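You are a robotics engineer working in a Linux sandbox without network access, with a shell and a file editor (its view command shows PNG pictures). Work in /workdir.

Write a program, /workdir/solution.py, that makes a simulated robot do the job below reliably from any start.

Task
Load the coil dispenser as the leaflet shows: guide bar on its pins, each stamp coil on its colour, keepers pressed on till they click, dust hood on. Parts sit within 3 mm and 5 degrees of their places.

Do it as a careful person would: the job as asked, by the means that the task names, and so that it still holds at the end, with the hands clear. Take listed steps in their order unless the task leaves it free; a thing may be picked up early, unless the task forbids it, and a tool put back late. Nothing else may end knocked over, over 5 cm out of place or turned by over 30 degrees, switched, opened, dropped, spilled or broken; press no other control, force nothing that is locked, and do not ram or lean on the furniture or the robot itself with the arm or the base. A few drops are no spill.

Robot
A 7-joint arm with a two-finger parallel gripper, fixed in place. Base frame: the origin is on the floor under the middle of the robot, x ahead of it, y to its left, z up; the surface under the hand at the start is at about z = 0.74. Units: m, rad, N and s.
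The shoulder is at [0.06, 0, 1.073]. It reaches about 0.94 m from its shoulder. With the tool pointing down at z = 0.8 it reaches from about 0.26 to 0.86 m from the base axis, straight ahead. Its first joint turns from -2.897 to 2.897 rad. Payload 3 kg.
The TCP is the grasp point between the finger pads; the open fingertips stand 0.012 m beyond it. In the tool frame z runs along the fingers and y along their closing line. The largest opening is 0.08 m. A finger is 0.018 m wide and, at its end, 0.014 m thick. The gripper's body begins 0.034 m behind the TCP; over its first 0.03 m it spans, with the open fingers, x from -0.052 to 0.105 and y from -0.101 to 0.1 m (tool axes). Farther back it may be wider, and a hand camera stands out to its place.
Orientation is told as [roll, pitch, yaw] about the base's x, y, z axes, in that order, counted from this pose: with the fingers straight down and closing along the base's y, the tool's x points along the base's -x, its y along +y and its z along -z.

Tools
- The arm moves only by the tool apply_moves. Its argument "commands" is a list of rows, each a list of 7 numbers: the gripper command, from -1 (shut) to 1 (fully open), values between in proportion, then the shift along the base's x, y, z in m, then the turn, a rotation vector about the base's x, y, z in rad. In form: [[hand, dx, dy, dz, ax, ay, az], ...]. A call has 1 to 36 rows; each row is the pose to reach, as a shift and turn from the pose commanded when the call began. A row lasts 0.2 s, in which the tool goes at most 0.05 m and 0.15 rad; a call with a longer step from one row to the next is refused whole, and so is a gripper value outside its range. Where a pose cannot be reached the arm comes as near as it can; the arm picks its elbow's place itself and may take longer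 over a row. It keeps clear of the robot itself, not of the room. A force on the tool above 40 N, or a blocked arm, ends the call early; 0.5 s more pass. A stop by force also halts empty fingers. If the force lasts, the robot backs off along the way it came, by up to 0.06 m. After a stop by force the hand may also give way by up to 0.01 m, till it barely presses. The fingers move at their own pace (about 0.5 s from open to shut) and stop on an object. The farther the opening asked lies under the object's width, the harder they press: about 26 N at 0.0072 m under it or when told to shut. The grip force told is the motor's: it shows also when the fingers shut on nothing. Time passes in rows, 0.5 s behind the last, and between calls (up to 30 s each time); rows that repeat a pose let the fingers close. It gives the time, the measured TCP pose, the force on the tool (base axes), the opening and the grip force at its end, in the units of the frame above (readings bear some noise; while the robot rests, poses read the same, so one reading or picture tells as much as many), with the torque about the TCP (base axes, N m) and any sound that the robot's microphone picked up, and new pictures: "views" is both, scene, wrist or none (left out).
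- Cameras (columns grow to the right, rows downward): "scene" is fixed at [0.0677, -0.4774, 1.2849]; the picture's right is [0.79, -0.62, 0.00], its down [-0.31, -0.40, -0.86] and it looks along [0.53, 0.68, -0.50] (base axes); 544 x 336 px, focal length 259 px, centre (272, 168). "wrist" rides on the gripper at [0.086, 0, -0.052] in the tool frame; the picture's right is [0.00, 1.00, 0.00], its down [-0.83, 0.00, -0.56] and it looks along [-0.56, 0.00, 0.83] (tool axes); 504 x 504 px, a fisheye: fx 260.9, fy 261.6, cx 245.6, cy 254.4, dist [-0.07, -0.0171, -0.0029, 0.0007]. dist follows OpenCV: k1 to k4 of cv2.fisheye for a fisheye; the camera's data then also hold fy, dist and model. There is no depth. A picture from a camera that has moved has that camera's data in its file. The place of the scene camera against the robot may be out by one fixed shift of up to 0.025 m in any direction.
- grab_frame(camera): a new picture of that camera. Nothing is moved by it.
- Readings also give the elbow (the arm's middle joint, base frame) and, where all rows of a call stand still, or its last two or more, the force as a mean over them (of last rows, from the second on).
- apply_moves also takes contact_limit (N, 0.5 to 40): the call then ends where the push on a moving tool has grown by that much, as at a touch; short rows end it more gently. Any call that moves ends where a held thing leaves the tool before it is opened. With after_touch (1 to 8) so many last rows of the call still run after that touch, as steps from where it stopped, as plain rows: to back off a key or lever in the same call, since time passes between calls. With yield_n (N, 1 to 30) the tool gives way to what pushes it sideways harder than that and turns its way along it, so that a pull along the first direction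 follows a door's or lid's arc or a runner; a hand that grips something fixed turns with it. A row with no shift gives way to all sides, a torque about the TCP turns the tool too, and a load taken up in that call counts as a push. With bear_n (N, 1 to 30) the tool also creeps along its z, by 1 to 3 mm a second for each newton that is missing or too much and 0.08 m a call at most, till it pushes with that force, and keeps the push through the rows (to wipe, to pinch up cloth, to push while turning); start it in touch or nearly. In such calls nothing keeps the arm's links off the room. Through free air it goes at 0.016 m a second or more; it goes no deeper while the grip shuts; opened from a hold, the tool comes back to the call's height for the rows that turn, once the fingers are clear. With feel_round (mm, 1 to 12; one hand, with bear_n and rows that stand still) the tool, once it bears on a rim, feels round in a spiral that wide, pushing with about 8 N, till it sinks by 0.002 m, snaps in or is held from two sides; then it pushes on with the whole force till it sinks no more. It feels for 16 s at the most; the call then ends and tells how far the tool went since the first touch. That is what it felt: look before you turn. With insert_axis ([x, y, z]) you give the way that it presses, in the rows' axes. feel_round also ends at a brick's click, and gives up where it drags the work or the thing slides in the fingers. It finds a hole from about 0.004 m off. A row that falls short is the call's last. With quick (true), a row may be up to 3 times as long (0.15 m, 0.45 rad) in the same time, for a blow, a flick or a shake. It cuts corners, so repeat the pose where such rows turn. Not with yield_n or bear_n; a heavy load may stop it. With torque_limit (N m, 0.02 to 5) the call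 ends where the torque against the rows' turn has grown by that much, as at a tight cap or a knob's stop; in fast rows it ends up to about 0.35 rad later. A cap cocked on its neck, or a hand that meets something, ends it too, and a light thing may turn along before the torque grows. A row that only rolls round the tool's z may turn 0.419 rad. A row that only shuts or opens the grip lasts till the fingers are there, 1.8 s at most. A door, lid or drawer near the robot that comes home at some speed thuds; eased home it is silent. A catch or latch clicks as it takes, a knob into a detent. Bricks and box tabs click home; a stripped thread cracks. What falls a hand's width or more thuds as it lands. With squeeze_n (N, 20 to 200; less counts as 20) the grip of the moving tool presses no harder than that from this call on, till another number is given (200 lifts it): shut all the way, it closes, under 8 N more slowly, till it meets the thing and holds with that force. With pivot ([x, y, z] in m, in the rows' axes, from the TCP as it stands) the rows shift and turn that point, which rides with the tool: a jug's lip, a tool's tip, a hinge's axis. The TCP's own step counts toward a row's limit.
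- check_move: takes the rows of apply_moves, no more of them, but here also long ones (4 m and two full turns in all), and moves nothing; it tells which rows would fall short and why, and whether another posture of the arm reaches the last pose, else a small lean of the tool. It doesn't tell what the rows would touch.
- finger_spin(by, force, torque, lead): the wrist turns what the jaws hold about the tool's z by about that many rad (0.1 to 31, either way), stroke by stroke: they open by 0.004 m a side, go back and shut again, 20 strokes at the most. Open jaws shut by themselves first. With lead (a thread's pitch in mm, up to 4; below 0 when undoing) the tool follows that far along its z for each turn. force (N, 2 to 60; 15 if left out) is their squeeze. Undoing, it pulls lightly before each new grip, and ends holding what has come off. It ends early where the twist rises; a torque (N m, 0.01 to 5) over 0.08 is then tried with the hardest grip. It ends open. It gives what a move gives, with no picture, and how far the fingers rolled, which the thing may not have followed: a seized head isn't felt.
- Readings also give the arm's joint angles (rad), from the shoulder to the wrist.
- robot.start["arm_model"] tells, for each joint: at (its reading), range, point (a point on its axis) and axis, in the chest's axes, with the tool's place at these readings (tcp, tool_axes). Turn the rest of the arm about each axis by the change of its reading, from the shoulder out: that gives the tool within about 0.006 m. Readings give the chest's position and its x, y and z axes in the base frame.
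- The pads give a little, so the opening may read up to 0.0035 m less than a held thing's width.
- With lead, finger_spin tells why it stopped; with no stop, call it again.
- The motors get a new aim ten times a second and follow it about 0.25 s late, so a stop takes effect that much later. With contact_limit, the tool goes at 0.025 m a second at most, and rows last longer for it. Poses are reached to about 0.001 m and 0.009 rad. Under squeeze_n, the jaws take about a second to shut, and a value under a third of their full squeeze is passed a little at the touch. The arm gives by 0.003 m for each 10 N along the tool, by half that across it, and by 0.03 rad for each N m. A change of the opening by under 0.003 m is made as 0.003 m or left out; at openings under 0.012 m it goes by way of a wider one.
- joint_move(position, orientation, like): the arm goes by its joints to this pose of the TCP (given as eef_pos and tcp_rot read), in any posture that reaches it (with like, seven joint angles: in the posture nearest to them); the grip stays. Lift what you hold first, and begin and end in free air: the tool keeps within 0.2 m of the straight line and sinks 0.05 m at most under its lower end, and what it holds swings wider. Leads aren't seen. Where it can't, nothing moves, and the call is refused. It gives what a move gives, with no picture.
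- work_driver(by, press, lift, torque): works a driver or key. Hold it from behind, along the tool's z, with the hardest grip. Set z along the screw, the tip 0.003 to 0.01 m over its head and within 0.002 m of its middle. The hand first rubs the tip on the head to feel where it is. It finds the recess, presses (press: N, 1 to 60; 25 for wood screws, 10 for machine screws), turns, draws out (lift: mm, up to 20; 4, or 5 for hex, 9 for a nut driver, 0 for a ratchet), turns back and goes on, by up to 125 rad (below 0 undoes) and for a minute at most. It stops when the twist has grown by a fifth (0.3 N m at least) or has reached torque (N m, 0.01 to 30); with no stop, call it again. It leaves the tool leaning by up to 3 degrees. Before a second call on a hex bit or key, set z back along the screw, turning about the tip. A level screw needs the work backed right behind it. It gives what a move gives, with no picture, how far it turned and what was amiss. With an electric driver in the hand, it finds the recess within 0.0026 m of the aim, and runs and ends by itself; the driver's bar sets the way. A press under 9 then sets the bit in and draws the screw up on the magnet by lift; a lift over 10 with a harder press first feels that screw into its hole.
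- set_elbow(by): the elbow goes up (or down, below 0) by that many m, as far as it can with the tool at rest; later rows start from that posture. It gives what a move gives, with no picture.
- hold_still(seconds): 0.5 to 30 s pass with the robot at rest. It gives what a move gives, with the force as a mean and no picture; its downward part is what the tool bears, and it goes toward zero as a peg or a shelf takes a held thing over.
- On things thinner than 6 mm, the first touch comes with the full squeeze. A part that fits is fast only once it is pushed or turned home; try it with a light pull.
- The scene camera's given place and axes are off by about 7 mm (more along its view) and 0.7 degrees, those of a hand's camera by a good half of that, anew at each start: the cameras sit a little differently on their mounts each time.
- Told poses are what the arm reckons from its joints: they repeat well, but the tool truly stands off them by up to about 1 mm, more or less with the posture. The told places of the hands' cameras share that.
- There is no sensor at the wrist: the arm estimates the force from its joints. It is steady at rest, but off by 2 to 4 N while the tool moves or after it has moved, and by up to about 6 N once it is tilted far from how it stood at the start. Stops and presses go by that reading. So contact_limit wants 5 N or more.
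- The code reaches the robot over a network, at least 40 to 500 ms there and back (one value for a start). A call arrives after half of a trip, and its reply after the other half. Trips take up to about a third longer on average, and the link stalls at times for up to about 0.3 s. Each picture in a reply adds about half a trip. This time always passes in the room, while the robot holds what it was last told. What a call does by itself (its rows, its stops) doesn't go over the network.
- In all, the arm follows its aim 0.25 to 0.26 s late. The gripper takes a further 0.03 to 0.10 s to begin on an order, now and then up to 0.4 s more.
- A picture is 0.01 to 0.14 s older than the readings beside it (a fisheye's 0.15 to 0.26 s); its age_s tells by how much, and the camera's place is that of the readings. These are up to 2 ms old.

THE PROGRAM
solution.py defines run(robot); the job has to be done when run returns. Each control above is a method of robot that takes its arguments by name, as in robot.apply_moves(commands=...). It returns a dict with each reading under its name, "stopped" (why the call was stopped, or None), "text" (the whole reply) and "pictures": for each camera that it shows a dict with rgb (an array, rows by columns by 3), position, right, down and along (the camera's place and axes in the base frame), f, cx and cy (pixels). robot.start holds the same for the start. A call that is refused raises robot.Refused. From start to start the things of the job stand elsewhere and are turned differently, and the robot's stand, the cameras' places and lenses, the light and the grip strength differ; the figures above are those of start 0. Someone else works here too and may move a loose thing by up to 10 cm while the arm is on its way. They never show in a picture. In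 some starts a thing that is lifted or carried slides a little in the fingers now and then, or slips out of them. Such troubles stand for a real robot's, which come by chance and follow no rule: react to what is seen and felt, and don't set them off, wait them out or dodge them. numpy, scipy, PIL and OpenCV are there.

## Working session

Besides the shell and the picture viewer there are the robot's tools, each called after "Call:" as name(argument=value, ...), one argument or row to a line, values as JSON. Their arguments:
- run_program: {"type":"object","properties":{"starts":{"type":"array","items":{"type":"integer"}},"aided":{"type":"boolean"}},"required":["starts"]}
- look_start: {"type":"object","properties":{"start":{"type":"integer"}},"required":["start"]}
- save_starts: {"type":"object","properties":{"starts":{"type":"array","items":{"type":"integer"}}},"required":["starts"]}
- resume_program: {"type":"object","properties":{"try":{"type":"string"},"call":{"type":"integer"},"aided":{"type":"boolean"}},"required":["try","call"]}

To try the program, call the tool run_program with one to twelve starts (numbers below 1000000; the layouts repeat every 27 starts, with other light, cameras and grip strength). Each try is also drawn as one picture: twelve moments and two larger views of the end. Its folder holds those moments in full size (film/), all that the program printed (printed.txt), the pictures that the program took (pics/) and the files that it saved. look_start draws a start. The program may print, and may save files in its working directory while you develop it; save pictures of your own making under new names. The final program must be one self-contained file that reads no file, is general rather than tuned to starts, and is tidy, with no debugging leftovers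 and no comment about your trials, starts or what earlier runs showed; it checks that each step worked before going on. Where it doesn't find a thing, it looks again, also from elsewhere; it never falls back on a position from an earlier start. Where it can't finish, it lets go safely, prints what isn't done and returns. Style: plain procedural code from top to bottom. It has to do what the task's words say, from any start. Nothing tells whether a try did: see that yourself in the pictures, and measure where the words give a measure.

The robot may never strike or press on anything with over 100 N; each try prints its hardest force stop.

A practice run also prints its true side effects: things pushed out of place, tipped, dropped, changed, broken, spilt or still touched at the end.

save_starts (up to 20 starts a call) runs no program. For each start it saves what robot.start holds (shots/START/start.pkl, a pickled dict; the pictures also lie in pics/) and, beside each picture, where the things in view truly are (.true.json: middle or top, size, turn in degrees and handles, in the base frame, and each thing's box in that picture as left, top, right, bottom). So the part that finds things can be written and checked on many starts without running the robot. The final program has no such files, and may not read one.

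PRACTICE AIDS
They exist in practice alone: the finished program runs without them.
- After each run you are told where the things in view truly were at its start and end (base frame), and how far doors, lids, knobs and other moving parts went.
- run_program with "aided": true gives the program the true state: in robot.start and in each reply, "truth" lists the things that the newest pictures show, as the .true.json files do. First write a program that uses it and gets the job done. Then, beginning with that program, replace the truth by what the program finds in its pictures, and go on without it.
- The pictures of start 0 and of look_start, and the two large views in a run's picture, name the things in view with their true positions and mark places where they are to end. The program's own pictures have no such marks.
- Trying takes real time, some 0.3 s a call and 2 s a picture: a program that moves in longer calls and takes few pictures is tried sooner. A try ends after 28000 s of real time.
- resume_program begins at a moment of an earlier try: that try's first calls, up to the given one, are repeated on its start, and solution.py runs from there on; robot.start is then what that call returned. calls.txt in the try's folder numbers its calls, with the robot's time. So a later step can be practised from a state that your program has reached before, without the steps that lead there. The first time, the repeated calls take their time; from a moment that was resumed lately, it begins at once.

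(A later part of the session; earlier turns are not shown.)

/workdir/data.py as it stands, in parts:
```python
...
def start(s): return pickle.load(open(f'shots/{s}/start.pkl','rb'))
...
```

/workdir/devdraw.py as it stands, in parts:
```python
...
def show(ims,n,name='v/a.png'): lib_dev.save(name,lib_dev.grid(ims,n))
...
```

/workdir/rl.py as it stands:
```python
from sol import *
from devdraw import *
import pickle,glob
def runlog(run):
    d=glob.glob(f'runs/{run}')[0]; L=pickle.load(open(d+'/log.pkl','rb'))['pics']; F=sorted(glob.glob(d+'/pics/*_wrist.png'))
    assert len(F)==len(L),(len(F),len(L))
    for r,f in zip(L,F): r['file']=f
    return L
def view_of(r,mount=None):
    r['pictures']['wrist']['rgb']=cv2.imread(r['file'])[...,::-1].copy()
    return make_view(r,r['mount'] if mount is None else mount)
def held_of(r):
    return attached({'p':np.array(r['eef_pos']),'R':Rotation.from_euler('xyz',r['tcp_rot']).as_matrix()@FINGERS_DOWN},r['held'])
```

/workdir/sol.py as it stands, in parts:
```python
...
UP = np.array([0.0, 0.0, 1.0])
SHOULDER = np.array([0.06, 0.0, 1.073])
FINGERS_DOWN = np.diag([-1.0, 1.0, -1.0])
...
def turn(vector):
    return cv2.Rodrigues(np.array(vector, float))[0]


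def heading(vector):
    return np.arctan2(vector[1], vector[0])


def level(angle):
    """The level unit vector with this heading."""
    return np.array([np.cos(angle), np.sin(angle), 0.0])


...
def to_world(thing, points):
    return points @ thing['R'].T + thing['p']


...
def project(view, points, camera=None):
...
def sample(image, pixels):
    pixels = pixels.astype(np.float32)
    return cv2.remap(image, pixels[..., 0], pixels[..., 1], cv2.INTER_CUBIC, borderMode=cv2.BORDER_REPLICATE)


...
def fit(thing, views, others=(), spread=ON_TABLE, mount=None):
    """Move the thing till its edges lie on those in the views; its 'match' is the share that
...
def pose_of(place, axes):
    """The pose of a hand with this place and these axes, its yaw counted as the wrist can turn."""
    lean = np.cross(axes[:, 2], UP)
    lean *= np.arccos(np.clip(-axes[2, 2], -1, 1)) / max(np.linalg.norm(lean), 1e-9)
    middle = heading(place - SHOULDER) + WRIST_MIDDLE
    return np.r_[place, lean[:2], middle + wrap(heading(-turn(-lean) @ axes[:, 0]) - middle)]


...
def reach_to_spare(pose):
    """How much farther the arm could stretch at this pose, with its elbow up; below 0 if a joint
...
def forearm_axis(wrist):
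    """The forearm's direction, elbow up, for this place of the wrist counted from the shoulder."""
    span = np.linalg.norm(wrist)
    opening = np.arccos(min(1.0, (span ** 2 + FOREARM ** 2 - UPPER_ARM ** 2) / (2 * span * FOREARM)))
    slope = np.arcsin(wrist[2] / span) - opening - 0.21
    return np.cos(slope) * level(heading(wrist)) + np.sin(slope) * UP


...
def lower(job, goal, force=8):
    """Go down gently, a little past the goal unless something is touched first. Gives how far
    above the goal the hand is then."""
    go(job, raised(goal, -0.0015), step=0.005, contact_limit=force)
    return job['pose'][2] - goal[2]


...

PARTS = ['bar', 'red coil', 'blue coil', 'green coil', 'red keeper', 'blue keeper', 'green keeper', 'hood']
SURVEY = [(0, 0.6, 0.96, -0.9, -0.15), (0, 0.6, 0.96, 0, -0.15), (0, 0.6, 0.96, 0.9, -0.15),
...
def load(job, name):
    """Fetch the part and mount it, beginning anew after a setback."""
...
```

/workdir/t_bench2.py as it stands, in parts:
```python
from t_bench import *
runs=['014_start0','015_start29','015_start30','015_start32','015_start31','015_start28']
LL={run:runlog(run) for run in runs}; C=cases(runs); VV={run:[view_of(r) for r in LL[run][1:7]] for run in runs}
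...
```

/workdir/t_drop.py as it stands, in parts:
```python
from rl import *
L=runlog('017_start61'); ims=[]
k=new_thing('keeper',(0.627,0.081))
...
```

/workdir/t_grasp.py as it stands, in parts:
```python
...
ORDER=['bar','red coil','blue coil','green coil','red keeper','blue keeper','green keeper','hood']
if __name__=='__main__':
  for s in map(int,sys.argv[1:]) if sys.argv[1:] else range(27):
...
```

```bash
cd /workdir && cat > t_chk.py <<'EOF'
from sol import *
import pickle,collections,re
O=pickle.load(open('runs/018_start0/log.pkl','rb'))
C=collections.Counter(re.sub(r'[-\d.]+','N',t)[:150] for _,t,_ in O)
for k,v in C.most_common(6): print(v,k)
print(O[0][2])
def fr(b): return {'p': SHOULDER * [1, 1, 0] + b[1] * level(b[0]) + b[2] * UP, 'R': turn((b[0] + b[3]) * UP) @ turn([0, b[4], 0]) @ FINGERS_DOWN}
def info(b):
    f=fr(b); pose=pose_of(f['p'],f['R']); azimuth = heading(pose[:3] - SHOULDER)
    out, aside, up = turn(-azimuth * UP) @ f['R'][:, 2]
    pitch = np.arctan2(out, -up)
    wrist = np.array([np.hypot(*(pose[:3] - SHOULDER)[:2]) - 0.207 * out - 0.088 * np.cos(pitch), 0.207 * aside, pose[2] - SHOULDER[2] - 0.207 * up - 0.088 * np.sin(pitch)])
    return np.linalg.norm(wrist), np.arccos(-forearm_axis(wrist)[2]) - pitch, aside, b[3], reach_to_spare(pose)
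np.set_printoptions(precision=2,suppress=True,linewidth=200)
if __name__=='__main__':
  for B,t,d in O:
    I=np.array([info(b) for b in B]); bad=(I[:,4]<0).any(); short='short' in t.split('\n')[0] and 'no row' not in t.lower()
    if I[:,0].max()<0.719 and (bad or short): print(int(bad),'pitch %.0f'%np.degrees(B[-1][4]),I[13,:4],I[-1,:4],t[:110].replace('\n',' '))
EOF
OMP_NUM_THREADS=1 python t_chk.py | cut -c1-210 | head -60
```

```text
109 every row is in reach
2 would fall short: row N, N, N, N, N, N, N (row N: the arm is stretched; short by N m and N rad; another posture of the arm reaches the last pose)
2 would fall short: row N, N, N (row N: joint N at its end (N is at the shoulder); short by N m and N rad; another posture of the arm reaches the last p
2 would fall short: row N, N, N, N, N, N (row N: joint N, N at its end (N is at the shoulder); short by N m and N rad; another posture of the arm reache
2 would fall short: row N (row N: the arm is stretched; short by N m and N rad; no clear posture reaches the last pose from here; it does with the tool 
2 would fall short: row N, N, N, N, N, N (row N: the arm is stretched; short by N m and N rad; no clear posture reaches the last pose from here; it does
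{'stopped': None, 'would fall short': 'row 27, 28, 29 (row 27: the arm is stretched; short by 0.009 m and 0.035 rad; no clear posture reaches the last pose from here; it does with the tool turned by [-0.244, -0
1 pitch 20 [ 0.53  0.58 -0.34  1.61] [ 0.51  0.07 -0.16  2.66] every row is in reach
1 pitch 20 [ 0.58  1.09 -0.01  0.03] [ 0.45  0.24  0.34 -1.7 ] every row is in reach
1 pitch 28 [ 0.69  0.47 -0.02  3.11] [ 0.41 -0.39  0.07  3.3 ] would fall short: row 14 (row 14: the arm is stretched; short by 0.024 m and 4.712 rad; another posture of the
0 pitch 20 [0.63 0.41 0.03 3.22] [ 0.51  0.38 -0.34  1.65] would fall short: row 13, 14, 15, 16, 17 (row 13: joint 7 at its end (1 is at the shoulder); short by 0.002 m 
1 pitch 44 [ 0.63 -0.14 -0.02  3.12] [ 0.39 -0.64 -0.02  3.12] would fall short: row 14, 24, 25, 26, 27, 28, 29 (row 14: the arm is stretched; short by 0.015 m and 3.543 rad
1 pitch -28 [0.69 0.84 0.45 1.27] [0.43 0.04 0.45 1.27] every row is in reach
1 pitch 28 [ 0.57  0.27 -0.36  2.27] [ 0.37 -0.29 -0.36  2.27] every row is in reach
1 pitch -20 [ 0.68  0.96 -0.34 -1.51] [ 0.48  0.42 -0.34 -1.7 ] every row is in reach
1 pitch 28 [ 0.44  0.62  0.44 -1.21] [ 0.55  0.51  0.47 -1.54] every row is in reach
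1 pitch 28 [ 0.66  0.79 -0.46  1.74] [ 0.48  0.13 -0.44  1.92] every row is in reach
1 pitch 28 [ 0.66  0.44 -0.31  2.42] [ 0.49 -0.08 -0.31  2.42] every row is in reach
1 pitch 48 [ 0.58 -0.34 -0.22  2.84] [ 0.51 -0.66  0.12  3.3 ] every row is in reach
1 pitch 20 [ 0.68  0.63 -0.2   2.53] [0.58 0.19 0.05 3.3 ] would fall short: row 23, 24, 25, 26, 27, 28, 29 (row 23: joint 7 at its end (1 is at the shoulder); short by 
1 pitch 20 [ 0.54  0.37 -0.28  2.17] [ 0.5   0.03 -0.13  2.76] every row is in reach
1 pitch -20 [0.51 0.4  0.32 1.18] [ 0.44 -0.12  0.11  0.32] every row is in reach
1 pitch -20 [0.58 0.5  0.31 1.11] [ 0.51  0.03 -0.11 -0.33] every row is in reach
1 pitch 48 [ 0.53  0.69 -0.73  1.4 ] [ 0.41 -0.72  0.12  3.3 ] would fall short: row 27, 28, 29 (row 27: joint 6 at its end (1 is at the shoulder); short by 0.001 m and 0.68
1 pitch 48 [ 0.55  0.91 -0.71  1.26] [ 0.44  0.55 -0.71  1.26] every row is in reach
1 pitch -28 [0.64 0.28 0.1  0.21] [ 0.58  0.41 -0.45 -1.3 ] every row is in reach
1 pitch 35 [ 0.44 -0.35 -0.14  2.9 ] [ 0.36 -0.49 -0.14  2.9 ] would fall short: row 29 (row 29: joint 6 at its end (1 is at the shoulder); short by 0.048 m and 0.0 rad; ano
1 pitch 20 [ 0.57  0.77  0.33 -1.31] [ 0.55  0.46  0.34 -1.7 ] every row is in reach
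1 pitch 44 [ 0.6   1.27 -0.55  0.91] [ 0.52 -0.32 -0.52  2.3 ] every row is in reach
0 pitch -20 [ 0.67  1.31 -0.07  3.35] [ 0.56  0.94 -0.05  3.3 ] would fall short: row 13, 14, 15, 16, 17, 18, 19, 20, 21, 22, 23, 24, 25, 26, 27, 28, 29 (row 13: joint 2, 7 a
1 pitch 20 [ 0.33 -0.16 -0.1   2.84] [ 0.48 -0.02 -0.1   2.84] would fall short: row 14, 16, 17, 18, 19, 20, 21, 22, 23 (row 14: joint 7 at its end (1 is at the shoulder); s
1 pitch -28 [ 0.65  0.47 -0.36 -0.86] [ 0.43 -0.16 -0.36 -0.86] every row is in reach
0 pitch -28 [0.56 1.13 0.24 2.6 ] [ 0.58  1.11 -0.07  3.3 ] would fall short: row 21, 22, 23, 24, 25, 26, 27, 28, 29 (row 21: joint 2, 7 at its end (1 is at the shoulder)
1 pitch 35 [ 0.37 -0.34 -0.39  2.4 ] [ 0.48  0.41 -0.57  1.45] every row is in reach
1 pitch 48 [ 0.59 -0.31 -0.15  2.94] [ 0.49 -0.71 -0.15  2.94] every row is in reach
1 pitch 48 [ 0.63  0.64 -0.74  1.65] [ 0.57  0.35 -0.74  1.66] every row is in reach
1 pitch 20 [ 0.63  0.59 -0.29  2.15] [0.56 0.14 0.05 3.3 ] would fall short: row 27, 28, 29 (row 27: joint 7 at its end (1 is at the shoulder); short by 0.0 m and 0.157 
0 pitch -28 [ 0.55  1.17 -0.01  3.17] [ 0.67  1.36 -0.01  3.17] would fall short: row 14, 15, 16, 17, 18, 19 (row 14: joint 2, 7 at its end (1 is at the shoulder); short by 0
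1 pitch -20 [0.44 0.33 0.33 1.35] [ 0.41 -0.17  0.12  0.36] every row is in reach
1 pitch 28 [ 0.67  0.44 -0.27  2.54] [ 0.33 -0.33 -0.27  2.54] every row is in reach
1 pitch -28 [ 0.33 -0.38  0.12  0.26] [ 0.43 -0.34  0.12  0.26] every row is in reach
1 pitch -20 [0.5  0.15 0.15 0.45] [ 0.31 -0.26 -0.12 -0.35] every row is in reach
1 pitch 20 [ 0.57  0.38 -0.25  2.32] [ 0.38 -0.14 -0.25  2.32] every row is in reach
1 pitch -20 [0.46 0.04 0.04 0.13] [ 0.39 -0.25  0.04  0.13] every row is in reach
1 pitch -20 [0.55 0.23 0.05 0.15] [ 0.36 -0.32  0.05  0.15] every row is in reach
1 pitch -20 [0.46 0.3  0.32 1.21] [0.5  0.11 0.24 0.78] every row is in reach
1 pitch -28 [0.67 0.66 0.43 1.15] [ 0.45 -0.3   0.11  0.23] every row is in reach
0 pitch -28 [0.7  1.57 0.1  2.93] [0.66 1.32 0.1  2.93] would fall short: row 14, 15, 16, 17, 18, 19 (row 14: joint 2, 7 at its end (1 is at the shoulder); short by 0
1 pitch 35 [ 0.61  1.19 -0.45  0.89] [ 0.5   0.17 -0.56  1.79] every row is in reach
1 pitch -28 [ 0.66  0.34 -0.15 -0.33] [ 0.43 -0.33 -0.15 -0.33] every row is in reach
1 pitch 35 [0.67 0.21 0.02 3.18] [ 0.5  -0.36  0.09  3.3 ] would fall short: row 13, 14, 15, 16, 17, 18, 19 (row 13: the arm is stretched; short by 0.021 m and 3.962 rad
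1 pitch -28 [ 0.41 -0.23  0.09  0.19] [ 0.49  0.09 -0.42 -1.12] every row is in reach
1 pitch 44 [ 0.67  0.53 -0.65  1.91] [ 0.34 -0.46  0.11  3.3 ] every row is in reach
1 pitch 20 [ 0.69  0.79 -0.29  2.11] [ 0.34 -0.33  0.05  3.3 ] every row is in reach
1 pitch -20 [0.6  0.71 0.34 1.5 ] [0.5  0.01 0.06 0.19] every row is in reach
0 pitch 20 [0.46 0.05 0.   3.15] [0.54 0.08 0.   3.15] would fall short: row 13, 14, 15, 16, 17, 18, 19, 20, 21, 22, 23, 24, 25, 26, 27, 28, 29 (row 13: joint 7 at i
1 pitch 44 [ 0.64  1.61  0.22 -0.33] [ 0.58  0.44  0.69 -1.61] every row is in reach
1 pitch -28 [0.69 0.66 0.37 0.9 ] [0.46 0.21 0.46 1.41] every row is in reach
1 pitch -20 [0.53 0.41 0.31 1.13] [ 0.39 -0.01  0.31  1.13] every row is in reach
1 pitch 35 [ 0.64  0.62 -0.56  1.8 ] [ 0.39 -0.07 -0.56  1.8 ] every row is in reach
```

```bash
cd /workdir
cat > t_col.py <<'EOF'
from rl import *
def chroma(image):
    logs=np.log(np.maximum(image,0)+8); return logs-logs.mean(-1,keepdims=True)
def colour_of(thing,view):
    s=thing['solids'][0]; pts=np.array([0.7*s['half'][0]*level(a) for a in np.arange(0,6.2,0.2)])+2*s['middle']
    return np.median(chroma(sample(view['image'],project(view,to_world(thing,pts))[None]))[0],axis=0)
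def likeness(view,ref,neutral):
    c=chroma(cv2.GaussianBlur(view['image'],(0,0),0.8))-neutral; d=ref-neutral; t=c@d/(d@d); off=np.linalg.norm(c-t[...,None]*d,axis=2)/np.linalg.norm(d)
    return np.clip(np.minimum(np.minimum(4*(t-0.45),2*(2.4-t)),3*(0.35+0.3*t-off)),-1,1)
if __name__=='__main__':
  ims=[]
  for run in ('014_start0','015_start29','015_start30','015_start32','017_start55','017_start61'):
    L=runlog(run); o=run
    def hov(name):
        c=[r for r in L if name in r['things'] and r['held'] is None and np.linalg.norm(np.array(r['eef_pos'])-r['things'][name]['p']-[0,0,.1])<.04][0]
        v=view_of(c); return colour_of(fit(c['things'][name],[v]),v),np.median(chroma(v['image'][100:-100,100:-100]),axis=(0,1))
    R={n:hov(n) for n in ('red keeper','red coil','blue coil','green coil')}
    print(run,*[np.round(a-b,2) for a,b in R.values()],np.round(R['red keeper'][1],2))
    r=[r for r in L if r['held'] and r['held']['kind']=='keeper'][2 if run!='017_start61' else -3]; v=view_of(r if run!='017_start61' else L[47])
    im=np.clip(v['image'],0,255).astype(np.uint8); cut=lambda a:cv2.resize(a[40:440,52:452],(260,260),interpolation=cv2.INTER_AREA)
    ims.append([cut(im)]+[cut(np.dstack([np.uint8(127+127*likeness(v,*R[n]))]*3)) for n in ('red keeper',('red coil','blue coil','green coil')[len(ims)%3])])
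  show([i[k] for k in range(3) for i in ims],6)
EOF
OMP_NUM_THREADS=1 python t_col.py
```

```text
014_start0 [ 0.06  0.02 -0.08] [ 0.39 -0.16 -0.23] [-0.17 -0.    0.17] [-0.08  0.14 -0.06] [-0.02  0.    0.02]
015_start29 [ 0.07  0.02 -0.09] [ 0.44 -0.19 -0.26] [-0.17  0.    0.17] [-0.08  0.15 -0.07] [-0.04 -0.01  0.05]
015_start30 [ 0.07  0.02 -0.09] [ 0.36 -0.15 -0.21] [-0.17 -0.    0.17] [-0.06  0.13 -0.06] [-0.03  0.01  0.02]
015_start32 [ 0.07  0.02 -0.08] [ 0.45 -0.19 -0.25] [-0.16  0.    0.17] [-0.06  0.13 -0.07] [-0.01 -0.    0.02]
017_start55 [ 0.07  0.02 -0.09] [ 0.4  -0.17 -0.24] [-0.16 -0.    0.16] [-0.07  0.14 -0.07] [-0.05 -0.01  0.07]
017_start61 [ 0.07  0.02 -0.09] [ 0.38 -0.16 -0.22] [-0.19 -0.    0.19] [-0.08  0.15 -0.07] [ 0.   -0.02  0.02]
```

View /workdir/v/a.png

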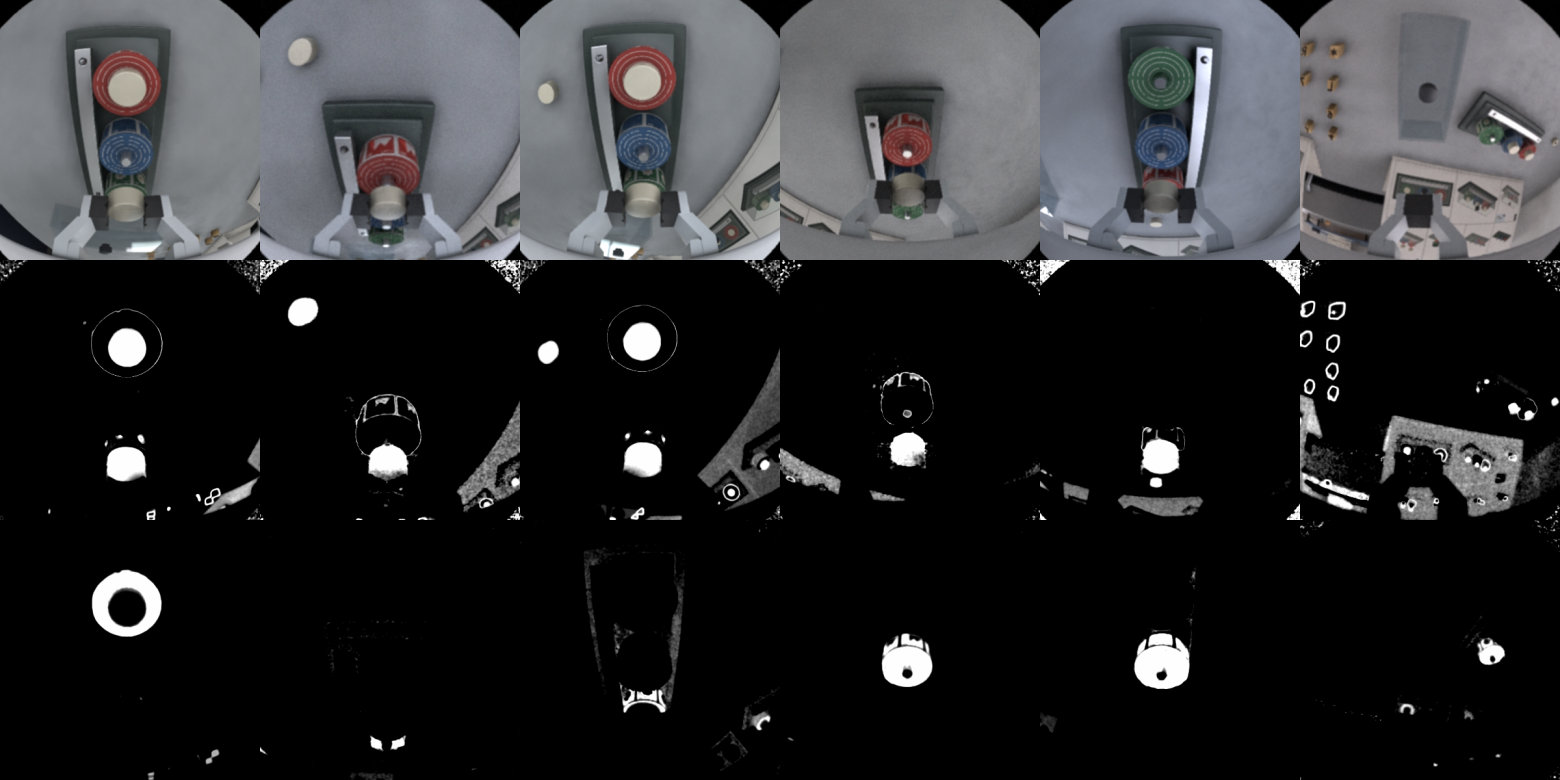

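```bash
cd /workdir && cat build.sh && wc -l src/*.py && cat src/a_geometry.py src/b_camera.py
```

```text
#!/bin/bash
# usage: build.sh [dbg]  -> sol.py (clean) and solution.py (clean, or with logging appended)
cd /workdir; cat src/[a-z]_*.py > sol.py
if [ "$1" = dbg ]; then cat sol.py dbg.py > solution.py; elif [ "$1" = final ]; then cp sol.py solution.py; fi
  158 src/a_geometry.py
  144 src/b_camera.py
  205 src/c_detect.py
  266 src/d_plan.py
  108 src/e_move.py
  286 src/f_job.py
 1167 total
"""Load the coil dispenser: guide bar, three stamp coils, three keepers, dust hood.

Every thing is a dict of simple solids with a place p and axes R. The same solids serve to
fit its edges in the wrist camera's pictures and to keep the hand clear of it.
"""
from itertools import product

import cv2
import numpy as np
from scipy.spatial.transform import Rotation

TABLE = 0.74
UP = np.array([0.0, 0.0, 1.0])
SHOULDER = np.array([0.06, 0.0, 1.073])
FINGERS_DOWN = np.diag([-1.0, 1.0, -1.0])


# ---------------------------------------------------------------- shapes

def box(x, y, half_x, half_y, low, high, edges='', skin='opaque'):
    """A solid, given in mm. edges names those that show well: t(op), f(oot), s(ides).
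    Its skin is opaque, clear, or the lining of a clear solid."""
    return {'middle': np.array([x, y, (low + high) / 2]) / 1000, 'edges': edges, 'skin': skin,
            'half': np.array([half_x, half_y, (high - low) / 2]) / 1000, 'round': False}


def cylinder(x, y, radius, low, high, edges=''):
    return dict(box(x, y, radius, radius, low, high, edges), round=True)


SPINDLE_X = {'red': -58, 'blue': 0, 'green': 58}
SHAPES = {
    'base': [box(0, 0, 101, 43, 2, 10.2, 'tf'), box(0, 0, 90.3, 31.75, 10.2, 17.7, 't')]
    + [cylinder(x, 8, 20, 18, 18, 't') for x in SPINDLE_X.values()]
    + [cylinder(x, 8, 4.7, 18, 51) for x in SPINDLE_X.values()]
    + [cylinder(x, 8, 3.7, 51, 52, 't') for x in SPINDLE_X.values()]
    + [cylinder(x, -24, 2.25, 18, 32) for x in (-72, 72)],
    'bar': [box(0, 0, 82, 6, 0, 9.5, 'tf')] + [cylinder(x, 0, 2.9, 9.5, 9.5, 't') for x in (-72, 72)],
    'coil': [cylinder(0, 0, 22.2, 0, 25, 'ts'), cylinder(0, 0, 22, 2.1, 2.1, 't'), cylinder(0, 0, 5.25, 25, 25, 't')],
    'keeper': [cylinder(0, 0, 11, 0, 12, 'tfs')],
    'hood': [box(0, 0, 95, 37, 0, 50, 'tfs', 'clear'), box(0, 0, 92, 34, 0, 47, 'tfs', 'lining'),
             cylinder(0, 0, 10.8, 54, 67.7, 'tfs')],
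    'leaflet': [box(0, 0, 0, 210, 0, 304, 'tfs'), box(40, 0, 40, 210, -5, 304)],
    'wall': [box(0, 200, 2000, 200, -100, 1000), box(0, 0, 2000, 55, 295, 335)],
    'table': [box(0, 0, 2000, 2000, -100, 0)],
}


def hand_solids(opening):
    """The gripper, its camera and the wrist, in the tool's frame."""
    solids = [box(0, 0, 20, 101, -100, -39), box(0, 0, 20, 92, -40, -34), box(0, 0, 31, 60, -100, -36),
              box(-40, 0, 12, 25, -100, -45), box(68, 0, 37, 20, -100, -43),
              cylinder(0, 0, 50, -150, -100), cylinder(0, 0, 65, -270, -150)]
    for side in (-1, 1):
        solids += [box(0, side * (500 * opening + 7), 9, 7, -8, 12),
                   box(0, side * (500 * opening + 13), 10.5, 13, -35, -8)]
    return solids


def turn(vector):
    return cv2.Rodrigues(np.array(vector, float))[0]


def heading(vector):
    return np.arctan2(vector[1], vector[0])


def level(angle):
    """The level unit vector with this heading."""
    return np.array([np.cos(angle), np.sin(angle), 0.0])


def wrap(angle, period=2 * np.pi):
    return (angle + period / 2) % period - period / 2


def new_thing(kind, place, yaw=0.0):
    """A thing of this kind that stands on the table."""
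    return {'kind': kind, 'solids': SHAPES[kind], 'p': np.array([place[0], place[1], TABLE]), 'R': turn(yaw * UP)}


def standing(thing):
    """The thing set level on the table."""
    return dict(thing, p=np.array([*thing['p'][:2], TABLE]), R=turn(heading(thing['R'][:, 0]) * UP))


def to_world(thing, points):
    return points @ thing['R'].T + thing['p']


def to_local(thing, points):
    return (points - thing['p']) @ thing['R']


def attached(parent, thing):
    """A thing that is given in the parent's frame, in the world's."""
    return dict(thing, p=to_world(parent, thing['p']), R=parent['R'] @ thing['R'])


def relative(parent, thing):
    return dict(thing, p=to_local(parent, thing['p']), R=parent['R'].T @ thing['R'])


def distance(thing, points):
    """How far each point lies outside the thing; below 0 within it."""
    local, nearest = thing['R'].T @ (points - thing['p']).reshape(-1, 3).T, np.inf
    for solid in thing['solids']:
        offset = abs(local - solid['middle'][:, None])
        if solid['round']:
            offset = np.array([np.sqrt(offset[0] ** 2 + offset[1] ** 2), offset[2]])
        beyond = offset - solid['half'][-len(offset):, None]
        nearest = np.minimum(nearest, np.sqrt((np.maximum(beyond, 0) ** 2).sum(0)) + np.minimum(beyond.max(0), 0))
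    return nearest


def blocks(solid, eye, points):
    """Which of the points the solid hides from the eye."""
    start, ray, half = points - solid['middle'], eye - points + 1e-9, solid['half'] - 3e-4
    if half.min() < 0.001:
        return np.zeros(len(points), bool)
    enter = ((-np.sign(ray) * half - start) / ray).max(1)
    leave = ((np.sign(ray) * half - start) / ray).min(1)
    if solid['round']:
        square, along = (ray[:, :2] ** 2).sum(1), (start * ray)[:, :2].sum(1)
        root = np.sqrt(np.maximum(along ** 2 - square * ((start[:, :2] ** 2).sum(1) - half[0] ** 2), 0))
        enter, leave = np.maximum(enter, (-along - root) / square), np.minimum(leave, (root - along) / square)
    return (enter < leave) & (leave > 0) & (enter < 1)


def outline(solid, eye):
    """Points on the solid's marked edges as seen from the eye, with the edges' directions."""
    middle, half = solid['middle'], solid['half']
    if solid['round']:
        angles = np.linspace(0, 2 * np.pi, int(12 + 1200 * half[0]), endpoint=False)
        rim = np.c_[np.cos(angles), np.sin(angles), 0 * angles] * half
        sight = eye - middle
        spread = np.arccos(min(1.0, half[0] / np.hypot(*sight[:2])))
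        uprights = [level(heading(sight) + side * spread) * half for side in (-1, 1)]
        rim_along = np.cross(UP, rim) / half[0]
    else:
        uprights = np.array([[1, 1, 0], [-1, 1, 0], [-1, -1, 0], [1, -1, 0]]) * half
        pieces = [strip(a, b) for a, b in zip(uprights, np.roll(uprights, 1, 0)) if np.any(a != b)]
        rim, rim_along = map(np.vstack, zip(*pieces))
    top = half * UP
    edges = {'t': [(rim + top, rim_along)], 'f': [(rim - top, rim_along)],
             's': [strip(point - top, point + top) for point in uprights if half[2] > 0]}
    points, along = map(np.vstack, zip(*[edge for mark in solid['edges'] for edge in edges[mark]]))
    points = points + middle
    seen = ~blocks(solid, 2 * points - eye if solid['skin'] == 'lining' else eye, points)
    return points[seen], along[seen]


def strip(a, b):
    length = np.linalg.norm(b - a)
    count = int(min(4 + 150 * length, 30))
    return a + np.outer((np.arange(count) + 0.5) / count, b - a), np.tile((b - a) / length, (count, 1))


# ---------------------------------------------------------------- cameras and edge fits

CAMERA_PLACE = np.array([0.0864, 0.0, -0.0519])
CAMERA_AXES = np.array([[0.0, 1.0, 0.0], [-0.82679, 0.0, -0.56252], [-0.56252, 0.0, 0.82679]]).T

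# How far a fit may move a thing: along its x, y, z (m), then about them (rad).
ON_TABLE = np.array([0.004, 0.004, 0.0002, 0.0005, 0.0005, 0.04])
MOUNT_ERROR = np.array([0.004, 0.004, 0.004, 0.007, 0.007, 0.007])


def make_view(reading, mount, name='wrist'):
    """A picture with its camera's pose; mount corrects the wrist camera's seat on the hand."""
    view = dict(reading['pictures'][name])
    view['image'] = cv2.GaussianBlur(view['rgb'].astype(np.float32), (0, 0), 0.6)
    view['image'] *= 120 / max(np.median(view['image'][100:-100, 100:-100]), 20)
    axes = Rotation.from_matrix(np.array([view['right'], view['down'], view['along']]).T).as_matrix()
    view['camera'] = {'p': np.array(view['position']), 'R': axes}
    if name == 'wrist':
        body = [solid for solid in hand_solids(reading['width']) if solid['middle'][0] < 0.05]
        body = [dict(solid, half=solid['half'] + 0.002) for solid in body if not solid['round']]
        view['hand'] = {'solids': body, 'p': np.array(reading['eef_pos']), 'R': axes @ CAMERA_AXES.T}
        view['camera'] = wrist_camera(view['hand'], mount)
    return view


def wrist_camera(hand, mount):
    return {'p': to_world(hand, CAMERA_PLACE + mount[:3]), 'R': hand['R'] @ turn(mount[3:]) @ CAMERA_AXES}


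def project(view, points, camera=None):
    local = to_local(camera or view['camera'], points)
    if 'dist' in view:
        radius = np.hypot(local[..., 0], local[..., 1]) + 1e-12
        angle = np.minimum(np.arctan2(radius, local[..., 2]), 1.4)
        scale = angle * np.polyval([*view['dist'][::-1], 1], angle ** 2) / radius
    else:
        scale = 1 / np.maximum(local[..., 2], 1e-3)
    return local[..., :2] * scale[..., None] * [view['f'], view.get('fy', view['f'])] + [view['cx'], view['cy']]


def in_sight(view, points, things=()):
    """Which points the picture shows, with the hand and these things in the way."""
    middle = np.array(view['rgb'].shape[1::-1]) / 2
    offset = (project(view, points) - middle) / (middle - 10)
    if 'hand' not in view:
        return abs(offset).max(1) < 1
    seen = np.linalg.norm(offset, axis=1) < 1
    for thing in [view['hand'], *things]:
        eye, local = to_local(thing, view['camera']['p']), to_local(thing, points)
        for solid in thing['solids']:
            if solid['skin'] == 'opaque':
                seen &= ~blocks(solid, eye, local)
    return seen


def sample(image, pixels):
    pixels = pixels.astype(np.float32)
    return cv2.remap(image, pixels[..., 0], pixels[..., 1], cv2.INTER_CUBIC, borderMode=cv2.BORDER_REPLICATE)


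def moved(thing, step):
    """The thing after a small shift and turn in its own axes."""
    return dict(thing, p=to_world(thing, step[:3]), R=thing['R'] @ turn(step[3:6]))


def edge_profiles(view, thing, others, reach, mount):
    """For each edge point in sight: the edge strength across it, pixel by half pixel, and how
    far it would move that way for a step of the thing (and of the camera's mount)."""
    eye = to_local(thing, view['camera']['p'])
    points, along = map(np.vstack, zip(*[outline(solid, eye) for solid in thing['solids'] if solid['edges']]))
    seen = in_sight(view, to_world(thing, points), [thing, *others])
    points, along = points[seen], along[seen]
    offsets = np.arange(-reach - 1, reach + 1.1, 0.5)
    if not len(points):
        return np.zeros((0, len(offsets) - 2)), np.zeros((0, 6 if mount is None else 12))
    pixels = project(view, to_world(thing, points))
    along = project(view, to_world(thing, points + 1e-4 * along)) - pixels
    along /= np.linalg.norm(along, axis=1, keepdims=True)
    across = along[:, ::-1] * [1, -1]
    lines = pixels[:, None] + offsets[:, None] * across[:, None]
    colours = sum(sample(view['image'], lines + side * along[:, None]) for side in (-1, 0, 1)) / 3
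    shifted = [project(view, to_world(moved(thing, step), points)) for step in 1e-5 * np.eye(6)]
    if mount is not None:
        shifted += [project(view, to_world(thing, points), wrist_camera(view['hand'], mount + step))
                    for step in 1e-5 * np.eye(6)]
    slopes = ((np.array(shifted) - pixels) * across).sum(2).T / 1e-5
    return np.linalg.norm(colours[:, 2:] - colours[:, :-2], axis=2), slopes


def best_step(strength, slopes, spread):
    """Search widely for the step that lays the most edge points on edges."""
    random = np.random.default_rng(0)
    middle, rows = strength.shape[1] // 2, np.arange(len(strength))
    worth = np.maximum(strength - np.median(strength, axis=1, keepdims=True), 0)
    worth = (worth / (worth + 8)).astype(np.float32)
    best = np.zeros(len(spread))
    for shrink in (1, 0.5, 0.25, 0.12, 0.06):
        steps = best + shrink * spread * np.vstack([0 * best, random.normal(size=(400, len(spread)))])
        blur = np.clip(0.35 * shrink * np.median(np.linalg.norm(slopes * spread, axis=1)), 0.5, 6)
        smooth = cv2.GaussianBlur(worth, (0, 0), 2 * blur, sigmaY=0.01)
        columns = np.clip(np.rint(middle + 2 * steps @ slopes.T), 0, 2 * middle).astype(int)
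        best = steps[np.argmax(smooth[rows, columns].mean(1) - 0.002 * ((steps / spread) ** 2).sum(1))]
    return best


def nearest_edges(strength, reach):
    """The offset and strength of the likeliest edge on each profile."""
    offsets = (np.arange(strength.shape[1]) - strength.shape[1] // 2)[1:-1] / 2
    before, at, after = strength[:, :-2], strength[:, 1:-1], strength[:, 2:]
    peaks = at * ((at > before) & (at >= after))
    pick = np.arange(len(at)), np.argmax(peaks * np.exp(-0.5 * (offsets / reach) ** 2), axis=1)
    between = 0.25 * (before - after) / np.minimum(before - 2 * at + after, -1e-6)
    return offsets[pick[1]] + np.clip(between[pick], -0.5, 0.5), peaks[pick]


def fit(thing, views, others=(), spread=ON_TABLE, mount=None):
    """Move the thing till its edges lie on those in the views; its 'match' is the share that
    then does. With mount, the wrist camera's seat is fitted too and changed in place."""
    spread = spread if mount is None else np.r_[spread, MOUNT_ERROR]
    total = np.zeros(len(spread))
    for reach in (30, 3, 2.5, 2, 2):
        profiles = [edge_profiles(view, thing, others, reach, mount) for view in views]
        strength, slopes = map(np.vstack, zip(*profiles))
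        if len(strength) < 15:
            return dict(thing, match=0.0, points=len(strength))
        if reach == 30:
            step = best_step(strength, slopes, spread)
        else:
            offsets, peaks = nearest_edges(strength, reach)
            step = 0 * total
            for _ in range(4):
                weights = np.clip(peaks / 10, 0, 1) ** 2 / (1 + ((offsets - slopes @ step) / (0.3 * reach)) ** 2)
                step = np.linalg.solve(slopes.T * weights @ slopes + np.diag(spread ** -2),
                                       slopes.T * weights @ offsets - total / spread ** 2)
        total += step
        thing = moved(thing, step)
        if mount is not None:
            mount += step[6:]
            for view in views:
                view['camera'] = wrist_camera(view['hand'], mount)
    agree = np.exp(-0.5 * (offsets - slopes @ step) ** 2) * np.clip((peaks - 2) / 5, 0, 1)
    return dict(thing, match=agree.mean(), points=len(agree))
```

```bash
cd /workdir && cat src/c_detect.py
```

```text
# ---------------------------------------------------------------- finding things

# Weights on log red, green and blue that make each colour stand out from the table.
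COLOURS = {'red': (0.7, -0.7, 0.0), 'blue': (-1.0, -0.3, 1.3), 'green': (-1.0, 2.0, -1.0),
           'cream': (1.3, 0.35, -0.65), 'black': (-0.2, -0.2, -0.2), 'paper': (2.0, 0.3, -1.7), 'plaster': (1.0, 0.4, -0.4)}
LEAST_SCORE = {'base': 0.2, 'bar': 0.42, 'coil': 0.15, 'keeper': 0.22, 'hood': 0.2}
LEAST_MATCH = {'base': 0.55, 'bar': 0.65, 'coil': 0.6, 'keeper': 0.55, 'hood': 0.5}


def top_view(view, middle, height, half, cell):
    """The level plane at this height above the table, seen from straight above: the places of
    its cells, their log colours, and which of them the picture shows."""
    ticks = np.arange(-half, half, cell)
    places = np.dstack([*np.meshgrid(ticks + middle[0], ticks + middle[1]), np.full((len(ticks),) * 2, TABLE + height)])
    colours = np.log(np.maximum(sample(view['image'], project(view, places)), 0) + 8)
    return places, colours, shown(view, places)


def shown(view, places, things=(), margin=0.0):
    """Which places of a top view are in sight and at least the margin away from the things."""
    points = places[1::3, 1::3].reshape(-1, 3)
    seen = in_sight(view, points, things)
    for thing in things:
        seen &= distance(thing, points) > margin
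    return cv2.resize(seen.astype(np.float32).reshape(len(places[1::3]), -1), places.shape[:2])


def within_reach(places):
    return abs(np.linalg.norm((places - SHOULDER)[..., :2], axis=-1) - 0.625) < 0.325


def ring_kernel(inner, outer, cell):
    ticks = np.arange(-int(outer / cell), int(outer / cell) + 1) * cell
    radius = np.hypot(*np.meshgrid(ticks, ticks))
    return ((radius >= inner) & (radius <= outer)).astype(np.float32)


def ring_mean(image, inner, outer, cell):
    kernel = ring_kernel(inner, outer, cell)
    return cv2.filter2D(image, -1, kernel / kernel.sum())


def line_mean(image, yaw, length, cell):
    half = round(length / 2 / cell)
    ends = [tuple(round(half + side * half * v) for v in level(yaw)[:2]) for side in (-1, 1)]
    kernel = cv2.line(np.zeros((2 * half + 1,) * 2, np.float32), *ends, 1)
    return cv2.filter2D(image, -1, kernel / kernel.sum(), borderType=cv2.BORDER_CONSTANT)


def shifted(image, cells):
    """The image read this many cells (x, y) further on."""
    return cv2.warpAffine(image, np.float32([[1, 0, -cells[0]], [0, 1, -cells[1]]]), image.shape[::-1])


def peaks_of(score, count, least):
    """Indices of the highest local peaks of a score map."""
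    rows, columns = np.nonzero((score >= cv2.dilate(score, np.ones((9, 9)))) & (score > least))
    return [(rows[k], columns[k]) for k in np.argsort(-score[rows, columns])[:count]]


def guess_base(view, middle, half, height=0.022):
    """Places where a red, a blue and a green disc lie in a row at this height."""
    cell = 0.003
    places, colours, seen = top_view(view, middle, height, half, cell)
    discs = {}
    for name in SPINDLE_X:
        tint = colours @ np.float32(COLOURS[name])
        discs[name] = (ring_mean(tint, 0.008, 0.018, cell) - ring_mean(tint, 0.025, 0.034, cell)) * seen
    yaws = np.radians(np.arange(0, 360, 4))
    scores = np.array([np.cbrt(np.prod([np.maximum(shifted(discs[name], x / 1000 / cell * level(yaw)), 0)
                                        for name, x in SPINDLE_X.items()], axis=0)) for yaw in yaws])
    guesses = []
    for at in peaks_of(scores.max(0), 4, 0.05):
        yaw = yaws[np.argmax(scores[:, at[0], at[1]])]
        guesses.append(dict(new_thing('base', places[at] - 0.008 * level(yaw + np.pi / 2), yaw), score=scores.max(0)[at]))
    return guesses


def guess_round(view, middle, half, kind, colour, others):
    """Places where a spot of the colour and size of a coil, a keeper or the hood's knob lies."""
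    solid = SHAPES[kind][-1 if kind == 'hood' else 0]
    radius, cell = solid['half'][0], 0.002
    places, colours, seen = top_view(view, middle, solid['middle'][2], half, cell)
    tint = colours @ np.float32(COLOURS[colour])
    rim = radius + 2 * solid['half'][2]
    around = cv2.GaussianBlur(tint, (0, 0), 0.25 * radius / cell)
    around = cv2.dilate(around, ring_kernel(rim, rim + cell, cell).astype(np.uint8))
    score = ring_mean(tint, 0, radius, cell) - (around + ring_mean(tint, rim, rim + 0.006, cell)) / 2
    score = cv2.GaussianBlur(np.maximum(score, 0), (0, 0), 0.4 * radius / cell) * seen * within_reach(places)
    others = [swollen(thing, 0.005) for thing in others]
    return [dict(new_thing(kind, places[at]), score=score[at]) for at in peaks_of(score, 60, 0.12)
            if in_sight(view, places[at][None], others)[0]]


def guess_bar(view, middle, half, others):
    """Places where a thin strip of the bar's length stands out from the table on both sides."""
    cell = 0.003
    places, colours, seen = top_view(view, middle, 0.006, half, cell)
    grey = np.clip(45 * colours.mean(2), 0, 255)
    strips = abs(grey - cv2.medianBlur(grey.astype(np.uint8), 17) - 0.5)
    strips = strips / (strips + 3) * shown(view, places, others, 0.015)
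    strips = cv2.GaussianBlur(strips, (0, 0), 1.2)
    yaws, scores = np.radians(np.arange(0, 180, 4)), []
    for yaw in yaws:
        along = line_mean(strips, yaw, 0.164, cell)
        beside = [shifted(along, side * 0.024 / cell * level(yaw + np.pi / 2)) for side in (-1, 1)]
        scores.append(along - (beside[0] + beside[1]) / 2)
    score = np.max(scores, axis=0) * seen * within_reach(places)
    return [dict(new_thing('bar', places[at], yaws[np.argmax([one[at] for one in scores])]), score=score[at])
            for at in peaks_of(score, 4, 0.12)]


def guess_borders(views, middle, colour, length, headings):
    """Straight lines of this length across which the table gives way to the colour, going
    along one of the headings: the middle of each, and that heading."""
    cell, slopes, count = 0.004, 0, 0
    for view in views:
        places, colours, seen = top_view(view, middle, 0, 0.6, cell)
        tint = cv2.GaussianBlur(colours @ np.float32(COLOURS[colour]), (0, 0), 1.2)
        slopes = slopes + np.dstack([cv2.Sobel(tint, -1, 1, 0), cv2.Sobel(tint, -1, 0, 1)]) / 8 * seen[..., None]
        count = count + seen
    slopes = (slopes / np.maximum(count, 1)[..., None]).astype(np.float32)
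    size = np.linalg.norm(slopes, axis=2) + 0.01
    scores = np.array([line_mean(slopes @ np.float32(level(yaw)[:2]) / size, yaw + np.pi / 2, length, cell) for yaw in headings])
    return [(places[at], headings[np.argmax(scores[:, at[0], at[1]])]) for at in peaks_of(scores.max(0), 8, 0.4)]


def find_leaflet(views, azimuth):
    """The leaflet, which leans back by 30 degrees behind the parts."""
    feet = guess_borders(views, 0.5 * level(azimuth), 'paper', 0.42, azimuth + np.radians(np.arange(-36, 37, 1.5)))
    found = []
    for aside in (0, 0.05, -0.05, 0.1, -0.1):
        for place, yaw in feet:
            leaflet = moved(new_thing('leaflet', place, yaw), np.array([-0.006, aside, 0.0045, 0, np.pi / 6, 0]))
            leaflet = fit(leaflet, views, spread=np.array([0.006, 0.02, 0.004, 0.015, 0.01, 0.03]))
            found.append(fit(leaflet, views, spread=np.array([0.003, 0.01, 0.002, 0.005, 0.01, 0.01])))
            if found[-1]['match'] > 0.85:
                return found[-1]
    return best_of(found, 0.72)


def find_wall(views, facing):
    """The wall along the table's left edge, with its window sill."""
    lines = guess_borders(views, 0.6 * level(facing), 'plaster', 0.6, facing + np.radians(np.arange(80, 101)))
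    return new_thing('wall', lines[0][0], lines[0][1] - np.pi / 2) if lines else None


def find_clutter(views, middle):
    """Places on the table that no view shows bare."""
    bare = False
    for view in views:
        places, colours, seen = top_view(view, middle, 0, 0.5, 0.005)
        colours = np.clip(45 * colours, 0, 255)
        marks = abs(colours - cv2.medianBlur(colours.astype(np.uint8), 31)).max(2)
        bare = bare | ((marks < 7) & (seen > 0.5))
    return places[~bare & within_reach(places)]


def best_of(things, least):
    return max((thing for thing in things if thing['match'] > least), key=lambda thing: thing['match'], default=None)


def swollen(thing, margin):
    return {'p': thing['p'], 'R': thing['R'], 'solids': [dict(solid, half=solid['half'] + margin) for solid in thing['solids']]}


def kind_of(name):
    return name.split()[-1]


def find(name, views, others, middle, half, mounted=()):
    """Search the views for the named thing within half of middle; the base may have mounted solids
    on it. Gives None if nothing fits."""
    kind, guesses = kind_of(name), []
    for view in views:
        if kind == 'base':
            for height in (0.022, 0.04) if mounted else (0.022,):
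                guesses += [dict(base, solids=[*base['solids'], *mounted]) for base in guess_base(view, middle, half, height)]
        elif kind == 'bar':
            guesses += guess_bar(view, middle, half, others)
        else:
            colour = {'keeper': 'cream', 'hood': 'black'}.get(kind, name.split()[0])
            guesses += guess_round(view, middle, half, kind, colour, others)
    found, tried = [], []
    for guess in sorted(guesses, key=lambda guess: -guess['score']):
        if guess['score'] < LEAST_SCORE[kind] or len(tried) == 14 or best_of(found, LEAST_MATCH[kind] + 0.17):
            break
        if all(np.linalg.norm(guess['p'] - place) > 0.012 for place in tried):
            tried.append(guess['p'])
            if kind == 'hood':
                turned = [dict(guess, R=turn(yaw * UP)) for yaw in np.radians(np.arange(0, 180, 10))]
                guess = max(turned, key=lambda hood: outline_strength(hood, views, others))
            found.append(fit(fit(guess, views, others, ON_TABLE * [1.5, 1.5, 1, 1, 1, 2]), views, others))
    return best_of(found, LEAST_MATCH[kind])


def is_sound(thing):
    return thing['match'] > LEAST_MATCH[thing['kind']]


def outline_strength(thing, views, others):
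    strength = np.vstack([edge_profiles(view, thing, others, 5, None)[0] for view in views])
    return np.minimum(strength.max(1), 12).sum() / max(len(strength), 1)
```

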